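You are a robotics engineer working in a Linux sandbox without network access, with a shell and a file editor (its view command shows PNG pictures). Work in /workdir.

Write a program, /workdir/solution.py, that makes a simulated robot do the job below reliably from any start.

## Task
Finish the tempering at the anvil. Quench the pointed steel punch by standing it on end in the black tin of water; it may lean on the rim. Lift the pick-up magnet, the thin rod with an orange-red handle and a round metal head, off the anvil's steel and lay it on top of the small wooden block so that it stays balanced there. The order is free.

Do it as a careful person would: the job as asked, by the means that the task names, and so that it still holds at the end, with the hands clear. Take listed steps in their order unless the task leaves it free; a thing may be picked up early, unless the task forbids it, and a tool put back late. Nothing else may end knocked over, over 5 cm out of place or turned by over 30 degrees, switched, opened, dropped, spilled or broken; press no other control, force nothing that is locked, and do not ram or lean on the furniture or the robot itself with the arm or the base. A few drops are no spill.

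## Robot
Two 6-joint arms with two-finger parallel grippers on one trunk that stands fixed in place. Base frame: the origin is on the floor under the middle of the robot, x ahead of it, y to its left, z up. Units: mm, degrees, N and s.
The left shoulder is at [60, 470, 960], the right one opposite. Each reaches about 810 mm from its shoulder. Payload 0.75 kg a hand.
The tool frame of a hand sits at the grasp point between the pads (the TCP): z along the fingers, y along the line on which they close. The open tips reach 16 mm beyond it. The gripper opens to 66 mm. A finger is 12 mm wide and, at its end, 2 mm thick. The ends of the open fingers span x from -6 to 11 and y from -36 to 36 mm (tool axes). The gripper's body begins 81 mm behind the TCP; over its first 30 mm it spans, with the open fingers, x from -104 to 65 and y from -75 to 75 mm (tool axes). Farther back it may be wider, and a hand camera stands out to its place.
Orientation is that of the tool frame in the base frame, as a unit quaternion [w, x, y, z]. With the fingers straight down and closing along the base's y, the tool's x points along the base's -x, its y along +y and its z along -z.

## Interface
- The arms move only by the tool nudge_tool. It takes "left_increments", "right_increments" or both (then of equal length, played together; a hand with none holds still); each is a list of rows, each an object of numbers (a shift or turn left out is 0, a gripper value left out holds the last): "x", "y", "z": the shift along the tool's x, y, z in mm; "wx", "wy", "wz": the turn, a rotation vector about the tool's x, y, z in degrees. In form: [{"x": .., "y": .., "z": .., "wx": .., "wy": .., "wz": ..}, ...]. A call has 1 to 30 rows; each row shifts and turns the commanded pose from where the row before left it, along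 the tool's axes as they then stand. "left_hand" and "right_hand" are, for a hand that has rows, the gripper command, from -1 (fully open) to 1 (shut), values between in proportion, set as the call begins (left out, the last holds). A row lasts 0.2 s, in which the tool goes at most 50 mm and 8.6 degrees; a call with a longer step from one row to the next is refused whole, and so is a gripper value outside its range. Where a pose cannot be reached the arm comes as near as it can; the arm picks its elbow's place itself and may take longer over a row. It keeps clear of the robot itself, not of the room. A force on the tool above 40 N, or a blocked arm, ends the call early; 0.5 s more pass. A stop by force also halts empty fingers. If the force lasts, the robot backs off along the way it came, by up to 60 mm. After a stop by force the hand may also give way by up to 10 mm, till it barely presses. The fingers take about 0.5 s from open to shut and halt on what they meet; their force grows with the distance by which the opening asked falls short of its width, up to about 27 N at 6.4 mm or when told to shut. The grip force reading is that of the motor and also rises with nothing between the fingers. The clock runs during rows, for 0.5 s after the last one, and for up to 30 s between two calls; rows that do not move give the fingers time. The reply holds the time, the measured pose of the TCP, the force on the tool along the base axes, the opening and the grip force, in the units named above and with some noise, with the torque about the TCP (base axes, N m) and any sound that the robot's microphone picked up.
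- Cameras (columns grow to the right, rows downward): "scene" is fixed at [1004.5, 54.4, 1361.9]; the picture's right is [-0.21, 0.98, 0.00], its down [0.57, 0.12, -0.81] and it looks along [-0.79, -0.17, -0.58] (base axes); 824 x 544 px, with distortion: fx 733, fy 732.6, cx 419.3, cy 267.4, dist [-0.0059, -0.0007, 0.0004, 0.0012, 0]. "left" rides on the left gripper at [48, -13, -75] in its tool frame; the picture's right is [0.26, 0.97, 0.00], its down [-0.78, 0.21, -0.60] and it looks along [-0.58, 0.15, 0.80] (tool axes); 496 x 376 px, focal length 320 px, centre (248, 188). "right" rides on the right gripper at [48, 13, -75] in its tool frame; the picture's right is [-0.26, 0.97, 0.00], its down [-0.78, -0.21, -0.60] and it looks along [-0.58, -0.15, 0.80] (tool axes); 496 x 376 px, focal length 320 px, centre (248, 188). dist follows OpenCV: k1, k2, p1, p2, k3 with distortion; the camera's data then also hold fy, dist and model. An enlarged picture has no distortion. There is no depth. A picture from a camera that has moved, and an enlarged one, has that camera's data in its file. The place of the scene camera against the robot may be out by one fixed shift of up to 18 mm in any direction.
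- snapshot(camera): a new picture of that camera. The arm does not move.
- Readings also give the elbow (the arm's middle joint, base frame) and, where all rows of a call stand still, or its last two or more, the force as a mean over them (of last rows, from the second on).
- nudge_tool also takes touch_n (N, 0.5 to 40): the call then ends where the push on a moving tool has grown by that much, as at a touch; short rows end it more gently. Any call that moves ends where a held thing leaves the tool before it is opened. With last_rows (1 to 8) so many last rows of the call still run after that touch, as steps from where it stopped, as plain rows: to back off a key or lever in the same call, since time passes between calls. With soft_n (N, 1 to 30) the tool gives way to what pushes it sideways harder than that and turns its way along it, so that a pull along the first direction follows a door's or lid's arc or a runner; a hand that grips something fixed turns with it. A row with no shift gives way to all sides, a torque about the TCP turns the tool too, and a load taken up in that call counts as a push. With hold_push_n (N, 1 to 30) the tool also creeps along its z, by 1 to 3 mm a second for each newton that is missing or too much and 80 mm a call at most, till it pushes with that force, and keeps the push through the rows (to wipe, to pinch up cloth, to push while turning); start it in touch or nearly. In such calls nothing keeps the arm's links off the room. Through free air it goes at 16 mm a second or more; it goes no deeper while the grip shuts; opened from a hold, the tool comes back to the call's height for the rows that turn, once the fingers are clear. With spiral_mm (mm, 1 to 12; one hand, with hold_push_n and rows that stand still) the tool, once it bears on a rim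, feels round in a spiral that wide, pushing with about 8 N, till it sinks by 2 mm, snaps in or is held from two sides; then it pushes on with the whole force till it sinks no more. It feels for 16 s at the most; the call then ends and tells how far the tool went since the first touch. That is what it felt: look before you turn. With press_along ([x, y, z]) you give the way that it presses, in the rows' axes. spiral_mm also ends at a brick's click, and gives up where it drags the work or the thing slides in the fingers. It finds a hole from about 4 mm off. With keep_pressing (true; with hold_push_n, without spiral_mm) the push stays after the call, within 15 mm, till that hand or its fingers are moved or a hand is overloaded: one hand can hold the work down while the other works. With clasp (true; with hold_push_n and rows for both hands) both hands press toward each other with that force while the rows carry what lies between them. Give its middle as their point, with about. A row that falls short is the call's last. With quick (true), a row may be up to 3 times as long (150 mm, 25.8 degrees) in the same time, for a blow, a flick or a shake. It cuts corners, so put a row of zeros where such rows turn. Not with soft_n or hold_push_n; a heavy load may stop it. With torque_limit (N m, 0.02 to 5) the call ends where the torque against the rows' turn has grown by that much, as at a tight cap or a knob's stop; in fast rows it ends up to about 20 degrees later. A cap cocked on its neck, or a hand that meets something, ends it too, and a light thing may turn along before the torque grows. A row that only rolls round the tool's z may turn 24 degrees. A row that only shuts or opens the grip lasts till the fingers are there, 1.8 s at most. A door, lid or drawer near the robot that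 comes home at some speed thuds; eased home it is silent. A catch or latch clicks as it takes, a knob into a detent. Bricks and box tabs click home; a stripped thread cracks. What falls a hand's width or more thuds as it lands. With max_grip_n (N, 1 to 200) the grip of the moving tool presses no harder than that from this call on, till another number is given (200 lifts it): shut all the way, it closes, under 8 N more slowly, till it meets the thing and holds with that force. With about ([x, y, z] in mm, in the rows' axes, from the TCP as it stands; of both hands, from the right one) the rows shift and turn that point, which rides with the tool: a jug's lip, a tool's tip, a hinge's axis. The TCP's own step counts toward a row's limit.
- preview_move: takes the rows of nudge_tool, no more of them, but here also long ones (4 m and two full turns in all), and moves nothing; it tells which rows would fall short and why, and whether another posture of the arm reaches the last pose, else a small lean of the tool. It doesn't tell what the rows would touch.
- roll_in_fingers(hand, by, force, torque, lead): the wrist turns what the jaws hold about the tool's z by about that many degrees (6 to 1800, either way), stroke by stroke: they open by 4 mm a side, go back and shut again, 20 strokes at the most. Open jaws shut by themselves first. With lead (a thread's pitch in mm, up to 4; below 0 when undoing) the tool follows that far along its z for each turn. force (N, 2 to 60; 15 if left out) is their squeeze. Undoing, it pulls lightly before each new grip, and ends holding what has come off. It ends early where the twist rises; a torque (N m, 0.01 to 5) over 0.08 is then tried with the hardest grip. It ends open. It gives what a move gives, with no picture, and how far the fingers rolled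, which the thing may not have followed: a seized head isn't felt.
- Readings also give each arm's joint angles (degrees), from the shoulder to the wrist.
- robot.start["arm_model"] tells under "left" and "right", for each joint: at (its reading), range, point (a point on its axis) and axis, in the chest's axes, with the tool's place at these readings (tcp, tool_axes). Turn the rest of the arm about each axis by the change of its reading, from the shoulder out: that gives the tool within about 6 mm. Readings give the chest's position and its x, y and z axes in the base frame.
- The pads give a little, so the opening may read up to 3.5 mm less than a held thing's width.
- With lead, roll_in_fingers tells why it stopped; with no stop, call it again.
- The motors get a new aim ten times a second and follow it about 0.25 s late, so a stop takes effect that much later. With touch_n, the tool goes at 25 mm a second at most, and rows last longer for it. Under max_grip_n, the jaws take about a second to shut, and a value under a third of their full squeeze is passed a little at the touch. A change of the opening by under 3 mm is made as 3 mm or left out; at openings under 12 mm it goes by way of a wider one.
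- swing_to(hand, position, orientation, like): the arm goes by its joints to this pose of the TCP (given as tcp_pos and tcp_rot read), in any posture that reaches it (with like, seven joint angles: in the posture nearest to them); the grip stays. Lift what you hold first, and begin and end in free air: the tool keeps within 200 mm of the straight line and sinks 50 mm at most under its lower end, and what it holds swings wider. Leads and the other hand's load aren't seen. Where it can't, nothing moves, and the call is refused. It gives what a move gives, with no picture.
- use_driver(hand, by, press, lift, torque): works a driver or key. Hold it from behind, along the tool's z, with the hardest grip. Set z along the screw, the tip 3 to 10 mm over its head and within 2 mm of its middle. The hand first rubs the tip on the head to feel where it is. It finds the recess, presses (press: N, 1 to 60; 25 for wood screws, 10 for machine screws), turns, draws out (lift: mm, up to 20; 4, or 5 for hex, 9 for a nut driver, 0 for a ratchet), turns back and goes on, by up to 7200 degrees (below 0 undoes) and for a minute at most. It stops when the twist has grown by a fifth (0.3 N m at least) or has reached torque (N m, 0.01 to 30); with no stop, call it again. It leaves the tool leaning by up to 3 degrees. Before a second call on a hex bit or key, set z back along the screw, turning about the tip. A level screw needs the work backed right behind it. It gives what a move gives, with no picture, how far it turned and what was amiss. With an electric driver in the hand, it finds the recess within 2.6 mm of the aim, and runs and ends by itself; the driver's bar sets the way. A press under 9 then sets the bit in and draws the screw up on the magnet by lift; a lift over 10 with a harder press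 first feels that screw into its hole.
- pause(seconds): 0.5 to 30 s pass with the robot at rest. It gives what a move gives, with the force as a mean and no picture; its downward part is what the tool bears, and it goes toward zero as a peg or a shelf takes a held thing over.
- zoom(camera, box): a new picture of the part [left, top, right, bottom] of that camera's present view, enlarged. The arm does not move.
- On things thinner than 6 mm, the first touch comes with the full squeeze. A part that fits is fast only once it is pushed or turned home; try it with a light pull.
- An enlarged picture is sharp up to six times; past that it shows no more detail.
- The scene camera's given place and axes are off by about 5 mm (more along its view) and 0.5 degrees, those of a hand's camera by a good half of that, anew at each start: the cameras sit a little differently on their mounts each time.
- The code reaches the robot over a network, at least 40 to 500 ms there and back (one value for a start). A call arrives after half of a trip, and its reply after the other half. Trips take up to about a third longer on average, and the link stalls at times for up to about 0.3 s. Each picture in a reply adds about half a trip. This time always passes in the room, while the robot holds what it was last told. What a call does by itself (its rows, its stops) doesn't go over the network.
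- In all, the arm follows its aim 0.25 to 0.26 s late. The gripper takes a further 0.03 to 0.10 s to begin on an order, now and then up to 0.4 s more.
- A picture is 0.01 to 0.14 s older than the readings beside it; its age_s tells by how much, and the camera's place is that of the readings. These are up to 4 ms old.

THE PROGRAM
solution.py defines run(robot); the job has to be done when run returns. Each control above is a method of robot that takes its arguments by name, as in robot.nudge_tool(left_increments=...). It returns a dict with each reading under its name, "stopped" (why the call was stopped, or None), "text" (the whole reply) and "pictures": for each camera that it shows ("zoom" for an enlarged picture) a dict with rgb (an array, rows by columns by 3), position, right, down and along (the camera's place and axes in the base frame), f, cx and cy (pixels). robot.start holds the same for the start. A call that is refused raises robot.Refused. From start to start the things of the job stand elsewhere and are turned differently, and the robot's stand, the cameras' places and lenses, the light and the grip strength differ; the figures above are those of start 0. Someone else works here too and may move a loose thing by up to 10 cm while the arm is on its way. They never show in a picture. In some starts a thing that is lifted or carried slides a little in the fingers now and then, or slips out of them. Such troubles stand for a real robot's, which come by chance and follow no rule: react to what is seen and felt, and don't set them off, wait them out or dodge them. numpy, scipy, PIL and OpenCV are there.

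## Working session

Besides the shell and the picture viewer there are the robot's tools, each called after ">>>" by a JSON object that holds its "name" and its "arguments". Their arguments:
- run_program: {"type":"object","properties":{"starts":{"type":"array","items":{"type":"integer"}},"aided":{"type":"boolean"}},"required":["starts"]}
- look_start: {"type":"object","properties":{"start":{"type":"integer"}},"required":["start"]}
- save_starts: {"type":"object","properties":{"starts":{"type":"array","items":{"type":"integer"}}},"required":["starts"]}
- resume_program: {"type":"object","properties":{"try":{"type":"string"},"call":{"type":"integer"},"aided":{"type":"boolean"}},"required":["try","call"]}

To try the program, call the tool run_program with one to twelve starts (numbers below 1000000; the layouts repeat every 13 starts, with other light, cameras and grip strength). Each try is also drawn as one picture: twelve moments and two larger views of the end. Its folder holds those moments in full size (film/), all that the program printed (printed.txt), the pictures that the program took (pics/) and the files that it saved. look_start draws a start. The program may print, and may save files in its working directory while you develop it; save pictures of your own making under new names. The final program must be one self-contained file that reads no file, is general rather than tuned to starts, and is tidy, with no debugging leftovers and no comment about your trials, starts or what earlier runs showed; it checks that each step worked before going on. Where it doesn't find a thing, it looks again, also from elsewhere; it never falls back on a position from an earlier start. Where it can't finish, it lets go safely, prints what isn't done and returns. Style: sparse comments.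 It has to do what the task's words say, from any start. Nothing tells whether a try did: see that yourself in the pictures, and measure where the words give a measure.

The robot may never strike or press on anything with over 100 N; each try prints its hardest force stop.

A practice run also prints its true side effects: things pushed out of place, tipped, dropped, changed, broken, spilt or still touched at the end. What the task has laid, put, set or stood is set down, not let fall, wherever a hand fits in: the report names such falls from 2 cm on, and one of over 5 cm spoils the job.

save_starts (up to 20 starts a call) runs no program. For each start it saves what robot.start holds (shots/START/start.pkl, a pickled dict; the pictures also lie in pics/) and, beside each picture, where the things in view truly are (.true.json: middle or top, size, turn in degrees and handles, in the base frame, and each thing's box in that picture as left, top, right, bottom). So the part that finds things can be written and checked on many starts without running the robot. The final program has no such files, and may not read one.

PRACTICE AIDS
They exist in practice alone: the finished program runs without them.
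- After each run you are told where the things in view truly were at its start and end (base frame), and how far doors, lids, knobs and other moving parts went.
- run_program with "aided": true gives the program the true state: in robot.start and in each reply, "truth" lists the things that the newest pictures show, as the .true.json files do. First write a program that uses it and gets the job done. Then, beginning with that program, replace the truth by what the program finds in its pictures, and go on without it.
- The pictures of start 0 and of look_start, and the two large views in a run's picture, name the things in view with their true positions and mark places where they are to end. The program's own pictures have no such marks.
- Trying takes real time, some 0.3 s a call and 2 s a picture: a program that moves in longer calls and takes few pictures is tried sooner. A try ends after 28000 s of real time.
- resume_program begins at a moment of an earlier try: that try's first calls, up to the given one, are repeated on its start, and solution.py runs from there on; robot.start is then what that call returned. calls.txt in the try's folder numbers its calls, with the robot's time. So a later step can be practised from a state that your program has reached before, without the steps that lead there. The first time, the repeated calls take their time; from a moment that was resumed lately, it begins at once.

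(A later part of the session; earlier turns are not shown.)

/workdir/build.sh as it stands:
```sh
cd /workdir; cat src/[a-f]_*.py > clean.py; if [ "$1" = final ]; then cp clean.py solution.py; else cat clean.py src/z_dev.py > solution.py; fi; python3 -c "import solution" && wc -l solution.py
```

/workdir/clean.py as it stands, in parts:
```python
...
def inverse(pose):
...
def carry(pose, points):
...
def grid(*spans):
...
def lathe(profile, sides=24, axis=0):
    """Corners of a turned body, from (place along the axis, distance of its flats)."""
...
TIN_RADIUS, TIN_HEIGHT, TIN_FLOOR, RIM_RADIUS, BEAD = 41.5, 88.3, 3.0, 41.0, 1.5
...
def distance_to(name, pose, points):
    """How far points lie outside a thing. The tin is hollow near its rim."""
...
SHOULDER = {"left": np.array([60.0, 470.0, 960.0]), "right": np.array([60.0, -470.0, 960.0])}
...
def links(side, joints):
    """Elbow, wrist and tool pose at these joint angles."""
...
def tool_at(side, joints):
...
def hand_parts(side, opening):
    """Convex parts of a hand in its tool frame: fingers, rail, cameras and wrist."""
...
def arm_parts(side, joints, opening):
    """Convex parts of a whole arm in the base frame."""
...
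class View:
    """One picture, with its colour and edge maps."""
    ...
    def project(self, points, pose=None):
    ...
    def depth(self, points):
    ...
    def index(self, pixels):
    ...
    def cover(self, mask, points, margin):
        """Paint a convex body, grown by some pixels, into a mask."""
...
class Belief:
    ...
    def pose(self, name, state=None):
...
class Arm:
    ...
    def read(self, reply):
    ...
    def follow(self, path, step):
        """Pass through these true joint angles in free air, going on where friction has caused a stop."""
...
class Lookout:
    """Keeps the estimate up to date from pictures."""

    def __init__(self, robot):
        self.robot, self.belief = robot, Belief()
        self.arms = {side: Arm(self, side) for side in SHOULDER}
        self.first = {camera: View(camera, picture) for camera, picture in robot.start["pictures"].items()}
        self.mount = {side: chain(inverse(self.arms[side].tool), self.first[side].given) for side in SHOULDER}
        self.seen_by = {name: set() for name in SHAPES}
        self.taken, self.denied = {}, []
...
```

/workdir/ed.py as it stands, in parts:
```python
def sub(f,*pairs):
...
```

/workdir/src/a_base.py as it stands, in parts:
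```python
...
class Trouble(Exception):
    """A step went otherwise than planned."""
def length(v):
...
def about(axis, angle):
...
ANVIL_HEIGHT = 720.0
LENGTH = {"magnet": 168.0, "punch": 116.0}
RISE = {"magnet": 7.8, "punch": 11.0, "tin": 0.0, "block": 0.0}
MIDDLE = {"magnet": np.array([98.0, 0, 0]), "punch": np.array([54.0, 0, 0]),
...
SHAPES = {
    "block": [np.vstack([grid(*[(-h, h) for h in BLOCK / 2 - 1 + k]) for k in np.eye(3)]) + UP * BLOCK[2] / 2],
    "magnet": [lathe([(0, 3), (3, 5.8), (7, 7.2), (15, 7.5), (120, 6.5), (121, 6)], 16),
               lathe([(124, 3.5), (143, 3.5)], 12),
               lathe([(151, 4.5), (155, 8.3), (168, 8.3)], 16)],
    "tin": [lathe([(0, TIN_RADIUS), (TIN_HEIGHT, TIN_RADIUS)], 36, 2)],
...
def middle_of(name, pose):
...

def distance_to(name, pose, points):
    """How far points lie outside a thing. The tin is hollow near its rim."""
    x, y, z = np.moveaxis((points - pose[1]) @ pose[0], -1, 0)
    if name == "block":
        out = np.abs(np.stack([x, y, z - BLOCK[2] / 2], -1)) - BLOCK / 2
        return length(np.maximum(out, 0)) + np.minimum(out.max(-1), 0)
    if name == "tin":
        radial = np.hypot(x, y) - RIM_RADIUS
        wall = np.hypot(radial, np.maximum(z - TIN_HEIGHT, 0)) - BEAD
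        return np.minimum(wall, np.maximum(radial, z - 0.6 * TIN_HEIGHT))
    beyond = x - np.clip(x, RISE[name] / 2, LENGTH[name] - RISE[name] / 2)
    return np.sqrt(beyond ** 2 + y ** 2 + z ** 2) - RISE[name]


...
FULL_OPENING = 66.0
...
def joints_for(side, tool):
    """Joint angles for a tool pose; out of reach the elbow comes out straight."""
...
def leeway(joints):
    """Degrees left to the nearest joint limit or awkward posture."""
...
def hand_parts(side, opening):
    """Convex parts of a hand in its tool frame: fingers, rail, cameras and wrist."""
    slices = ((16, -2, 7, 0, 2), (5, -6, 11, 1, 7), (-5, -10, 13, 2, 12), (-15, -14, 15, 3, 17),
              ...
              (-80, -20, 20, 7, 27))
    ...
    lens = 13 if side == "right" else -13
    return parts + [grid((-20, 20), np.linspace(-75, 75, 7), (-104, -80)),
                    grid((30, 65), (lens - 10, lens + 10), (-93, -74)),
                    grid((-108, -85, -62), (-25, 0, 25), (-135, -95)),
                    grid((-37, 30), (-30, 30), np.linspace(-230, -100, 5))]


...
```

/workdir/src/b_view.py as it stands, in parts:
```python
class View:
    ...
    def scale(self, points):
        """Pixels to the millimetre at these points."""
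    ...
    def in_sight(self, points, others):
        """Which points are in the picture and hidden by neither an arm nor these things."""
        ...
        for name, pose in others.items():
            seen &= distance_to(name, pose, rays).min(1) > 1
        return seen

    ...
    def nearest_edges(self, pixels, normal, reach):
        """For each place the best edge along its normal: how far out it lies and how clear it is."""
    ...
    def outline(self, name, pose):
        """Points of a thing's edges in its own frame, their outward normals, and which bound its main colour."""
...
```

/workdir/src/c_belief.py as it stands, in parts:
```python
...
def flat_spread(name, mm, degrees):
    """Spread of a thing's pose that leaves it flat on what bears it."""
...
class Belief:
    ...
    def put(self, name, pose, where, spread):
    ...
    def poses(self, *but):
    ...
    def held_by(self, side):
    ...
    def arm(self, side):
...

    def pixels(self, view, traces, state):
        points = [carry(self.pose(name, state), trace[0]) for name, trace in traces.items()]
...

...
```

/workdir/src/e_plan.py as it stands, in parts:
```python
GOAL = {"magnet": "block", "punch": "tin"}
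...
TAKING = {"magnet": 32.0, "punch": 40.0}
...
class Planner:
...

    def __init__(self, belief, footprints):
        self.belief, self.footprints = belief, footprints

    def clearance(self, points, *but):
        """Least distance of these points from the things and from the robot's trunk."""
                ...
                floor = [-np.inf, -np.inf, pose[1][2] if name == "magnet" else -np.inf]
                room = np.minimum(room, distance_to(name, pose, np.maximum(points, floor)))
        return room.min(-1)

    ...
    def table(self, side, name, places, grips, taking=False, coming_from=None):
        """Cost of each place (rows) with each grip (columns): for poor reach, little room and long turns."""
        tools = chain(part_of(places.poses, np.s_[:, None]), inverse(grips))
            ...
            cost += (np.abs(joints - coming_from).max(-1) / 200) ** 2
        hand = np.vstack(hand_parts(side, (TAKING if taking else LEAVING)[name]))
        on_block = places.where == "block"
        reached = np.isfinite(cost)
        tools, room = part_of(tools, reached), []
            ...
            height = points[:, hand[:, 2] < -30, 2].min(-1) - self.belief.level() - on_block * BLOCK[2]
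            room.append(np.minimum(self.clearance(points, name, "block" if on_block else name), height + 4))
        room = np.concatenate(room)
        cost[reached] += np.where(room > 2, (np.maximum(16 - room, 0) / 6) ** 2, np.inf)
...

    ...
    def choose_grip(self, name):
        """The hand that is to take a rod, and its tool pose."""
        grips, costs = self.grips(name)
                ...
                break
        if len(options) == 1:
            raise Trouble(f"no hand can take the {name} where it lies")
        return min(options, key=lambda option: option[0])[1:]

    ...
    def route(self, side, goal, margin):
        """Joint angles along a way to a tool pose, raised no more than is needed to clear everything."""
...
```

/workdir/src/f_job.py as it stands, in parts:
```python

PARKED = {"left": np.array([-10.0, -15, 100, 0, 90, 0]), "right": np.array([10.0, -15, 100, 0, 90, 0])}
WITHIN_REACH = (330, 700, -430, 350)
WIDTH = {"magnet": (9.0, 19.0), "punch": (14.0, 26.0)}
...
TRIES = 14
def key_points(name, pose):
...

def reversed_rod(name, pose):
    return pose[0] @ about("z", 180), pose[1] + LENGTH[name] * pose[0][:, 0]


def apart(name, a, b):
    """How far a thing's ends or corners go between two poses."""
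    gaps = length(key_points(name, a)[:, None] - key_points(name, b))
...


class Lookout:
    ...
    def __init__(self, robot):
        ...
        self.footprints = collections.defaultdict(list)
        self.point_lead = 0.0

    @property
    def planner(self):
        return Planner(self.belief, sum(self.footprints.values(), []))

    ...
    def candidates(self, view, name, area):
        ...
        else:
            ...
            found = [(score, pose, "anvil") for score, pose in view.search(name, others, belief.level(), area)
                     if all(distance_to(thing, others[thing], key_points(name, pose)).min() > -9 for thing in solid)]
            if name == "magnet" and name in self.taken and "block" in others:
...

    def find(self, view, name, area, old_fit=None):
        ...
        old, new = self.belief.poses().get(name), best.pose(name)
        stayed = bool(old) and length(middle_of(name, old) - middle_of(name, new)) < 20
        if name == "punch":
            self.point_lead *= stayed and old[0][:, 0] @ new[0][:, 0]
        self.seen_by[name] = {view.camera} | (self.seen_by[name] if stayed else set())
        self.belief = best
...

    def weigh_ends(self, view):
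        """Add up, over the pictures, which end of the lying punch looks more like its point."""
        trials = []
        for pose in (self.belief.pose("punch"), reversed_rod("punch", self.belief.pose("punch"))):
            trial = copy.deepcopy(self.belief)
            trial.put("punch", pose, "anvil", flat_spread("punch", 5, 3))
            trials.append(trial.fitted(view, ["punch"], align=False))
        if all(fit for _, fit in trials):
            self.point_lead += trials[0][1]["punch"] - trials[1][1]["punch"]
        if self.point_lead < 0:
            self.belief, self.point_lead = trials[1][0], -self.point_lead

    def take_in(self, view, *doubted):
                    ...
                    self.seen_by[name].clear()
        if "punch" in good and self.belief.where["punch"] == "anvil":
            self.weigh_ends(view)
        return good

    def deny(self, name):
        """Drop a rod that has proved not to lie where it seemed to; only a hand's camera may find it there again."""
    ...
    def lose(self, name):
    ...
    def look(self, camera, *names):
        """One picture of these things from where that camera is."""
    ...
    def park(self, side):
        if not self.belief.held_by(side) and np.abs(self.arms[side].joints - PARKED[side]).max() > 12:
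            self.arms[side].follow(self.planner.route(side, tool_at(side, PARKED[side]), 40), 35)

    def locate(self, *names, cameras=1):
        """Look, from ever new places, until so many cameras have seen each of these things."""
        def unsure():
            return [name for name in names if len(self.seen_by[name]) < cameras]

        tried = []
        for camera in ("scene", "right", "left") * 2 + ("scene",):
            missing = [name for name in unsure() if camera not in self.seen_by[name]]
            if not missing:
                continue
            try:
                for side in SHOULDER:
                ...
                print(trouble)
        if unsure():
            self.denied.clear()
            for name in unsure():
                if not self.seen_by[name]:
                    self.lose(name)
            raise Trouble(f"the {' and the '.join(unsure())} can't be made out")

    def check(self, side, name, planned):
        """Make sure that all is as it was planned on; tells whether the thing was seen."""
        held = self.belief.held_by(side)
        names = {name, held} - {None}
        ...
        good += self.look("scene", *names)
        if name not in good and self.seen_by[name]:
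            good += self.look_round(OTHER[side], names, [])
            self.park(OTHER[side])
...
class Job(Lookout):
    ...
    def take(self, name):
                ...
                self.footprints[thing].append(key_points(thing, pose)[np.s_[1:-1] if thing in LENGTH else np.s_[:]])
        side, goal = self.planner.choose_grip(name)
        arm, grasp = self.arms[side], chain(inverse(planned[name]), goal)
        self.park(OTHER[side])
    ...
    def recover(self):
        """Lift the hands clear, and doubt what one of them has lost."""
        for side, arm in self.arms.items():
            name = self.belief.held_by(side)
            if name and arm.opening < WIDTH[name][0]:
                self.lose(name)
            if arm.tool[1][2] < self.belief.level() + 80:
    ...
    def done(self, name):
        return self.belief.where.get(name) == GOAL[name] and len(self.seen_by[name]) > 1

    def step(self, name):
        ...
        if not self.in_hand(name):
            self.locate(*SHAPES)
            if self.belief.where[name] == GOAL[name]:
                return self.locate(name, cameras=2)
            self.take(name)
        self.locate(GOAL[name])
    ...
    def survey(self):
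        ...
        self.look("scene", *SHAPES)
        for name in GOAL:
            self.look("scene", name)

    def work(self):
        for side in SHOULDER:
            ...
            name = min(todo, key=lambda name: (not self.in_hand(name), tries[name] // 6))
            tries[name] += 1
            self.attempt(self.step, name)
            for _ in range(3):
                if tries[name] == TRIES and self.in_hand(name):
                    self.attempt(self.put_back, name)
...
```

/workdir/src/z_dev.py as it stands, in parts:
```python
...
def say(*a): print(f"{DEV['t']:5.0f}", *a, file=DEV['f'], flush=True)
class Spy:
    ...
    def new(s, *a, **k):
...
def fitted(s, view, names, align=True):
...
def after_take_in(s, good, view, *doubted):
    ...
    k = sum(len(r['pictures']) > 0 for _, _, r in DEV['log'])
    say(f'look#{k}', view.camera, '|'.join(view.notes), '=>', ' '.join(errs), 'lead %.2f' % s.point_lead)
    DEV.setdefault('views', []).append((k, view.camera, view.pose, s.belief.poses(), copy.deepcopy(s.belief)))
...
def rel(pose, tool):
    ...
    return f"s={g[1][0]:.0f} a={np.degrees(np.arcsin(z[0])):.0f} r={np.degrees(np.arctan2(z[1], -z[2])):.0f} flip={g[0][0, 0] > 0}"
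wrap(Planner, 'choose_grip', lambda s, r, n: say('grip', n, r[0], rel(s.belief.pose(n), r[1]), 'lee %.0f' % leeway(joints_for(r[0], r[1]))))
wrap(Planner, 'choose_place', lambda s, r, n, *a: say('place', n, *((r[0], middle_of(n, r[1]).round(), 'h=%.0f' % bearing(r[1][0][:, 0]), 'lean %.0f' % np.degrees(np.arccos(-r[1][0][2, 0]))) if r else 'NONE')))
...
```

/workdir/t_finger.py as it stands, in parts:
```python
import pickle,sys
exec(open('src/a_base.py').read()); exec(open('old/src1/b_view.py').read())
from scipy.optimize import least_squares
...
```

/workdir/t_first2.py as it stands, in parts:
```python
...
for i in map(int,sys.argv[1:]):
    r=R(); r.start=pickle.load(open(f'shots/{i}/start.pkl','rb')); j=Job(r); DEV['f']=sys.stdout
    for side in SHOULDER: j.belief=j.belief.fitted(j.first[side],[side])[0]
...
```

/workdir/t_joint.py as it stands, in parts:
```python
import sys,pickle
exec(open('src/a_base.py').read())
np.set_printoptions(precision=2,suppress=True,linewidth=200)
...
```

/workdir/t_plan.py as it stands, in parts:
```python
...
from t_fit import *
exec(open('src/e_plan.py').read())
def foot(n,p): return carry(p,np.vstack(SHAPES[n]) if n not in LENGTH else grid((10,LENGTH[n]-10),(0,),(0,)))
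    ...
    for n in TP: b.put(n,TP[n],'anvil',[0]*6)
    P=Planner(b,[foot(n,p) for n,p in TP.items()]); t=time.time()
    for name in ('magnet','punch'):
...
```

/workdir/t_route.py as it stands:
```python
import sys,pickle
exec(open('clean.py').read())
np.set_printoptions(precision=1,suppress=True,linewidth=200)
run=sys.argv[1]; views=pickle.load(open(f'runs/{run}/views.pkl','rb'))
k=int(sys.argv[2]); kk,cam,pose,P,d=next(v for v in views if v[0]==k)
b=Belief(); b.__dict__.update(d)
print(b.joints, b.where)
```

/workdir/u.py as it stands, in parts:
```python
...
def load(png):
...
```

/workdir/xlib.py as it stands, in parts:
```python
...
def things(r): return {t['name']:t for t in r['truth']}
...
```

View /workdir/v/ov.png

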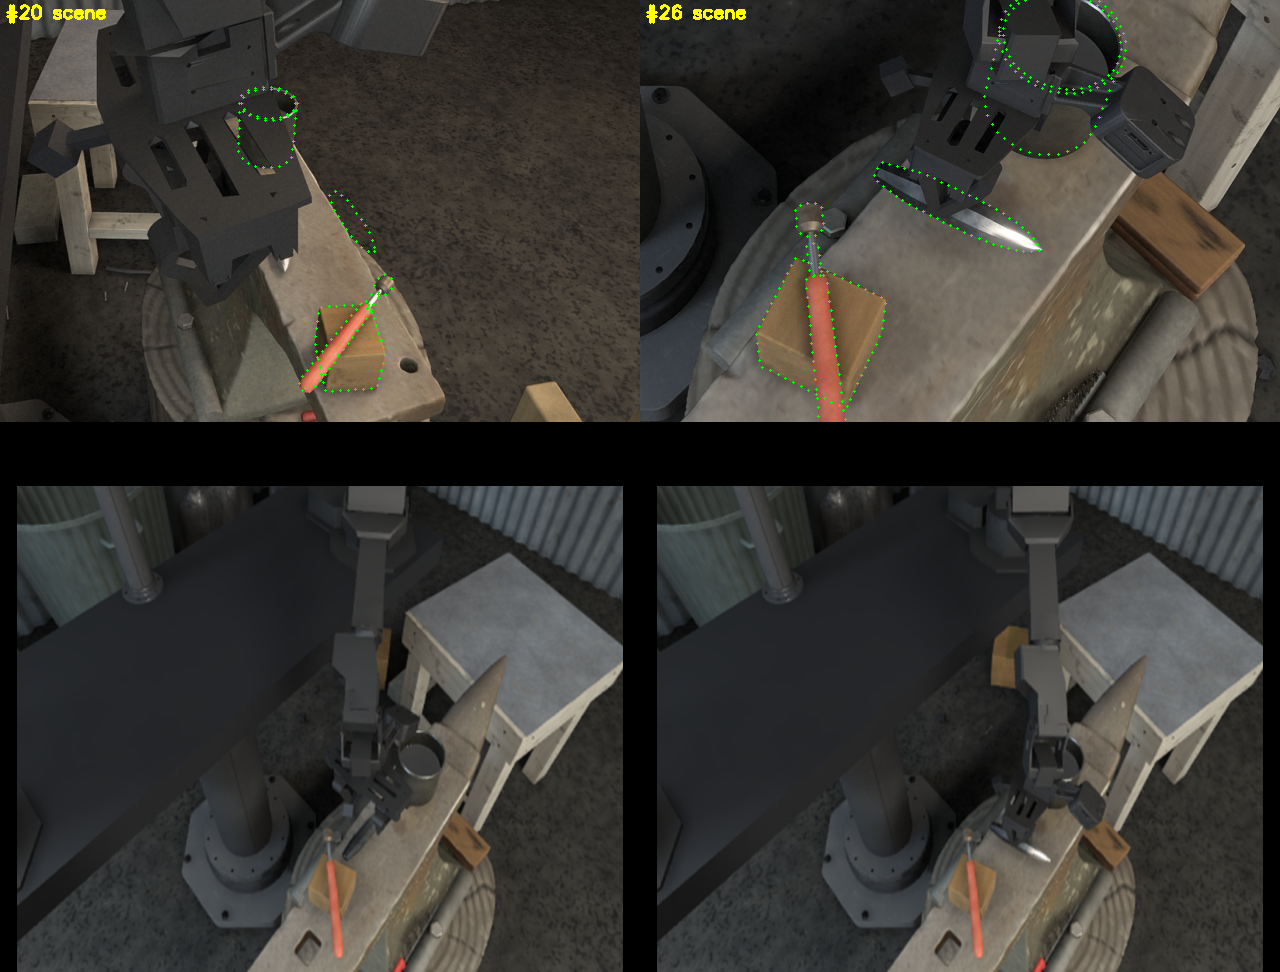

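```bash
cd /workdir && python3 -i t_route.py 015_start112 23 <<'E' 2>&1 | tail -12
tool=b.tool('left'); tin=b.pose('tin'); rim=tin[1]+lathe([(TIN_HEIGHT+1.5,RIM_RADIUS)],24,2); print([round(distance_to('tin',tin,carry(tool,p)).min()) for p in hand_parts('left',22)])
L=carry(inverse(tool),rim); print(L[np.argsort(-L[:,1]*np.sign(L[:,1].mean()))[::-1][:9]].round().tolist())
E
cat > t_park.py <<'E'
import sys,pickle
exec(open('clean.py').read())
np.set_printoptions(precision=0,suppress=True,linewidth=200)
pts=grid((450,500,550),np.arange(-300,220,40),(740,))
C=[(-10,-15,100),(-35,-15,100),(-10,-35,125),(-35,-35,125),(15,-35,125),(-10,-15,70)]
def J(side,c): return np.array([c[0]*(1 if side=='left' else -1),c[1],c[2],0,min(120,175-c[1]-c[2]),0.])
for c in C: print(c,tool_at('left',J('left',c))[1],links('left',J('left',c))[0])
for i in range(53):
    st=pickle.load(open(f'shots/{i}/start.pkl','rb')); v=View('scene',st['pictures']['scene']); out=[]
    for side in SHOULDER:
        row=[]
        for c in C:
            m=v.hidden*0
            for part in arm_parts(side,J(side,c),66):
                if v.depth(part).min()<v.depth(pts).max(): v.cover(m,part,5)
            row.append(100*(m[v.index(v.project(pts))]>0).mean())
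        out.append(np.array(row))
    if max(out[0][0],out[1][0])>3: print(i,v.pose[1],*out)
E
python3 t_park.py
```

```text
{'left': array([-45.2,  56.2,  59.3,  -6.1,  51. , -56.7]), 'right': array([  8.9, -17.7, 100.8,   1. ,  89.8,  -0.9])} {'block': 'anvil', 'magnet': 'block', 'tin': 'anvil', 'punch': 'left'}
>>> [84, 33, 5, 76, 58, 49]
>>> [[-24.0, 71.0, -76.0], [-13.0, 71.0, -76.0], [-34.0, 74.0, -76.0], [-2.0, 74.0, -77.0], [-43.0, 79.0, -78.0], [7.0, 79.0, -79.0], [-51.0, 86.0, -80.0], [14.0, 87.0, -81.0], [-57.0, 95.0, -83.0]]
>>> 
(-10, -15, 100) [ 352.  419. 1092.] [  40.  474. 1265.]
(-35, -15, 100) [ 303.  300. 1092.] [  43.  482. 1265.]
(-10, -35, 125) [ 251.  436. 1041.] [ -61.  491. 1240.]
(-35, -35, 125) [ 219.  359. 1041.] [ -41.  541. 1240.]
(15, -35, 125) [ 247.  520. 1041.] [ -59.  438. 1240.]
(-10, -15, 70) [ 299.  428. 1238.] [  40.  474. 1265.]
12 [ 398.  580. 1437.] [54.  0.  0.  0.  0.  0.] [0. 0. 0. 0. 0. 0.]
20 [ 214.  569. 1399.] [97. 67. 77. 23. 10. 38.] [0. 0. 0. 0. 0. 0.]
36 [ 307. -917. 1527.] [0. 0. 0. 0. 0. 0.] [15.  0.  0.  0.  0.  0.]
41 [ 347.  616. 1308.] [38.  0.  0.  0.  0.  0.] [0. 0. 0. 0. 0. 0.]
50 [ 311. -617. 1482.] [0. 0. 0. 0. 0. 0.] [79.  0.  0.  0.  0.  0.]
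```

```bash
cd /workdir && python3 - <<'E'
from ed import sub
sub('a_base.py',
'''def distance_to(name, pose, points):
    """How far points lie outside a thing. The tin is hollow near its rim."""''','''def reversed_rod(name, pose):
    return pose[0] @ about("z", 180), pose[1] + 2 * MIRROR[name] * pose[0][:, 0]


def distance_to(name, pose, points, hollow=False):
    """How far points lie outside a thing; the tin may count as hollow down to its water."""''',
'''np.maximum(radial, z - 0.6 * TIN_HEIGHT))''','''np.maximum(radial, z - (0.6 if hollow else 1) * TIN_HEIGHT))''',
'''RISE = {''','''MIRROR = {"magnet": 60.5, "punch": 58.0}  # Turned about this point, a rod looks much the same.
RISE = {''',
'''grid((-20, 20), np.linspace(-75, 75, 7), (-104, -80))''','''grid((-20, 0, 20), np.linspace(-75, 75, 7), (-104, -80))''',
'''grid((-108, -85, -62), (-25, 0, 25), (-135, -95))''','''grid((-108, -85, -62), (-25, 0, 25), (-135, -95))''')
sub('b_view.py','distance_to(name, pose, rays).min(1) > 1','distance_to(name, pose, rays, hollow=True).min(1) > 1')
sub('c_belief.py',
'''    def pixels(self, view''','''    def ends_shown(self, view, name):
        """Evidence for the parts of a rod by which its ends differ: above 0 for them, below 0 against."""
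        pose = self.pose(name)
        points, normal, _ = view.outline(name, pose)
        telling = np.abs(points[:, 0] - MIRROR[name]) > {"magnet": 66, "punch": 40}[name]
        points = carry(pose, points[telling])
        seen, noise = view.in_sight(points, self.poses(name)), 0.6 + 0.35 * view.scale(points)
        if name == "punch" and seen.mean() < 0.8:
            return np.nan
        offset, clear = view.nearest_edges(view.project(points), normal[telling], 2.3 * noise)
        return ((clear * np.exp(-0.5 * (offset / noise) ** 2) - 0.12) * seen).mean()

    def pixels(self, view''')
sub('e_plan.py',
'''    def __init__(self, belief, footprints):
        self.belief, self.footprints = belief, footprints

    def clearance(self, points, *but):''','''    def __init__(self, belief, footprints, mishaps):
        self.belief, self.footprints, self.mishaps = belief, footprints, mishaps

    def clearance(self, points, *but, hollow=False):''',
'''np.maximum(points, floor)))''','''np.maximum(points, floor), hollow))''',
'''        hand = np.vstack(hand_parts(side, (TAKING if''','''        for turn, place in self.mishaps:
            cost += 4 * (length((tools[1] - place) * [1, 1, 0.4]) < 20) * ((tools[0] * turn).sum((-1, -2)) > 2.95)
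        hand = np.vstack(hand_parts(side, (TAKING if''',
'''        on_block = places.where == "block"
''','''        on_block, in_tin = places.where == "block", places.where == "tin"
''',
'''            room.append(np.minimum(self.clearance(points, name, "block" if on_block else name), height + 4))
''','''            beside = self.clearance(points, name, "block" if on_block else name, hollow=in_tin)
            room.append(np.minimum(beside, height + 4))
''',
'''for poor reach, little room and long turns."""''','''poor reach, little room, long turns, mishaps."""''')
sub('f_job.py',
'''PARKED = {"left": np.array([-10.0, -15, 100, 0, 90, 0]), "right": np.array([10.0, -15, 100, 0, 90, 0])}
''','''PARKED = np.array([(-10, -15, 100, 0, 90, 0), (-35, -15, 100, 0, 90, 0), (-35, -35, 125, 0, 85, 0),
                   (15, -35, 125, 0, 85, 0)], float)
''',
'''def reversed_rod(name, pose):
    return pose[0] @ about("z", 180), pose[1] + LENGTH[name] * pose[0][:, 0]


''','',
'''        self.point_lead = 0.0
''','''        self.mishaps, self.lead = [], dict.fromkeys(LENGTH, 0.0)
''',
'''sum(self.footprints.values(), []))''','''sum(self.footprints.values(), []), self.mishaps)''',
'''key_points(name, pose)).min() > -9 for thing in solid)]''','''inner_points(name, pose)).min() > -2 for thing in solid)]''',
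'''def apart(name''','''def inner_points(name, pose):
    return carry(pose, grid(np.linspace(8, LENGTH[name] - 8, 12), (0,), (0,)))


def apart(name''',
'''        stayed = bool(old) and length(middle_of(name, old) - middle_of(name, new)) < 20
        if name == "punch":
            self.point_lead *= stayed and old[0][:, 0] @ new[0][:, 0]
''','''        stayed = bool(old) and apart(name, old, new) < 25
        if name in LENGTH and not stayed:
            turned = bool(old) and apart(name, reversed_rod(name, old), new) < 25
            self.lead[name] *= -turned
''',
'''    def weigh_ends(self, view):
        """Add up, over the pictures, which end of the lying punch looks more like its point."""
        trials = []
        for pose in (self.belief.pose("punch"), reversed_rod("punch", self.belief.pose("punch"))):
            trial = copy.deepcopy(self.belief)
            trial.put("punch", pose, "anvil", flat_spread("punch", 5, 3))
            trials.append(trial.fitted(view, ["punch"], align=False))
        if all(fit for _, fit in trials):
            self.point_lead += trials[0][1]["punch"] - trials[1][1]["punch"]
        if self.point_lead < 0:
            self.belief, self.point_lead = trials[1][0], -self.point_lead
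''','''    def weigh_ends(self, view, name):
        """Add up, over the pictures, which way round a lying rod is, and turn it if the other way leads."""
        evidence = []
        for pose in (self.belief.pose(name), reversed_rod(name, self.belief.pose(name))):
            trial = copy.deepcopy(self.belief)
            trial.put(name, pose, "anvil", flat_spread(name, 5, 3))
            trial = trial.fitted(view, [name], align=False)[0]
            evidence.append(trial.ends_shown(view, name))
        self.lead[name] += np.nan_to_num(evidence[0] - evidence[1])
        if self.lead[name] < 0:
            self.belief, self.lead[name] = trial, -self.lead[name]
''',
'''        if "punch" in good and self.belief.where["punch"] == "anvil":
            self.weigh_ends(view)
''','''        for name in LENGTH:
            if name in good and self.belief.where[name] == "anvil":
                self.weigh_ends(view, name)
''',
'''        if not self.belief.held_by(side) and np.abs(self.arms[side].joints - PARKED[side]).max() > 12:
            self.arms[side].follow(self.planner.route(side, tool_at(side, PARKED[side]), 40), 35)
''','''        """Take an empty hand out of the way, to where it hides least of the anvil from the scene camera."""
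        scene = self.first["scene"]
        anvil = scene.index(scene.project(grid((450, 500, 550), range(-300, 220, 40), (ANVIL_HEIGHT,))))

        def hidden(joints):
            mask = 0 * scene.hidden
            for part in arm_parts(side, joints, FULL_OPENING):
                scene.cover(mask, part, 5)
            return mask[anvil].sum()

        parked = min(PARKED * [1 if side == "left" else -1, 1, 1, 1, 1, 1], key=hidden)
        if not self.belief.held_by(side) and np.abs(self.arms[side].joints - parked).max() > 12:
            self.arms[side].follow(self.planner.route(side, tool_at(side, parked), 40), 35)
''',
'''    def locate(self, *names, cameras=1):
        """Look, from ever new places, until so many cameras have seen each of these things."""
        def unsure():
            return [name for name in names if len(self.seen_by[name]) < cameras]

        tried = []
        for camera in ("scene", "right", "left") * 2 + ("scene",):
            missing = [name for name in unsure() if camera not in self.seen_by[name]]
            if not missing:
                continue
''','''    def sure_of(self, name):
        """A rod in its place needs two witnesses, and of one on the anvil the ends must be told apart."""
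        witnesses, where = len(self.seen_by[name]), self.belief.where.get(name)
        if name in LENGTH and where == "anvil":
            return witnesses > 0 and self.lead[name] > 0.15
        return witnesses > (name in GOAL and where == GOAL[name])

    def locate(self, *names):
        """Look, from ever new places, until there is no doubt about these things."""
        tried = []
        for camera in ("scene", "right", "left") * 2 + ("scene",):
            missing = [name for name in names if not self.sure_of(name)]
            if not missing:
                return
''',
'''        if unsure():
            self.denied.clear()
            for name in unsure():
                if not self.seen_by[name]:
                    self.lose(name)
            raise Trouble(f"the {' and the '.join(unsure())} can't be made out")
''','''        self.denied.clear()
        # The punch stands on either end; the magnet balances only the right way round.
        missing = [name for name in names if not (self.sure_of(name) or name == "punch" and len(self.seen_by[name]) > 1)]
        for name in missing:
            if not self.seen_by[name]:
                self.lose(name)
        if missing:
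            raise Trouble(f"the {' and the '.join(missing)} can't be made out")
''',
'''        if name not in good and self.seen_by[name]:
''','''        if self.seen_by[name] and not names <= set(good):
''',
'''        side, goal = self.planner.choose_grip(name)
''','''        grip = self.planner.choose_grip(name)
        if not grip:
            self.deny(name)
            raise Trouble(f"no hand can take the {name} where it seems to lie")
        side, goal = grip
''',
'''        for side, arm in self.arms.items():
            name = self.belief.held_by(side)
''','''        for side, arm in self.arms.items():
            self.mishaps.append(arm.tool)
            name = self.belief.held_by(side)
''',
'''        return self.belief.where.get(name) == GOAL[name] and len(self.seen_by[name]) > 1
''','''        return self.belief.where.get(name) == GOAL[name] and self.sure_of(name)
''',
'''            self.locate(*SHAPES)
            if self.belief.where[name] == GOAL[name]:
                return self.locate(name, cameras=2)
''','''            self.locate(name, *GOAL.values())
            if self.done(name):
                return
''',
'''        for name in GOAL:
            self.look("scene", name)
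''','''        for name in GOAL:
            self.look("scene", name)
        self.locate(*SHAPES)
''',
'''            tries[name] += 1
''','''            tries[name] += 1 if name in self.belief.where else 3
''',
'''                if tries[name] == TRIES and''','''                if tries[name] >= TRIES and''')
sub('e_plan.py','''        if len(options) == 1:
            raise Trouble(f"no hand can take the {name} where it lies")
''','',
'''"""The hand that is to take a rod, and its tool pose."""''','''"""The hand that is to take a rod, and its tool pose; nothing if no hand can."""''')
sub('z_dev.py',"'lead %.2f' % s.point_lead","'lead %.2f %.2f' % tuple(s.lead.values())",
"lambda s, r, n: say('grip', n, r[0], rel(s.belief.pose(n), r[1]), 'lee %.0f' % leeway(joints_for(r[0], r[1]))))","lambda s, r, n: say('grip', n, *((r[0], rel(s.belief.pose(n), r[1]), 'lee %.0f' % leeway(joints_for(r[0], r[1]))) if r else 'NONE')))")
E
sh build.sh; sed -i 's/for n,p in TP.items()\]); t=/for n,p in TP.items()],[]); t=/' t_plan.py;  (python3 t_first.py $(seq 0 26) > v/a.txt & python3 t_first.py $(seq 27 52) > v/b.txt; wait; cat v/a.txt v/b.txt); python3 t_plan.py 8 7 | sed 's/  */ /g'
```

```text
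1487 solution.py
14 1  punch:none
48 9  (mag hidden)
8 magnet pick L s=89 a=-36 r=5 q=[63 55 45] room=13 -> block [462. -82. 788.] lean=90 L s=89 a=-36 r=8 q=[60 49 36] room=-1 dq=106 q4=48 top=834
8 punch pick L s=68 a=6 r=-10 q=[62 50 67] room=26 -> anvil [460. 23. 731.] lean=90 L s=68 a=6 r=-8 q=[63 48 59] room=14 dq=101 q4=47 top=822
8 punch pick L s=25 a=42 r=0 q=[55 76 43] room=15 -> tin [442. 161. 784.] lean=12 L s=25 a=42 r=0 q=[55 57 94] room=-12 dq=87 q4=45 top=942
 17.0s
7 magnet pick L s=118 a=-42 r=0 q=[65 55 42] room=7 -> block [ 513. -110. 788.] lean=90 L s=118 a=-42 r=16 q=[63 47 26] room=-3 dq=94 q4=47 top=834
7 punch pick L s=52 a=-6 r=-5 q=[61 51 60] room=35 -> anvil [508. 79. 731.] lean=90 L s=52 a=-6 r=-8 q=[61 52 60] room=14 dq=64 q4=51 top=775
7 punch pick L s=19 a=30 r=-15 q=[62 57 58] room=45 -> tin [491. 194. 785.] lean=6 L s=19 a=30 r=-0 q=[58 58 93] room=-4 dq=88 q4=45 top=950
 16.9s
```

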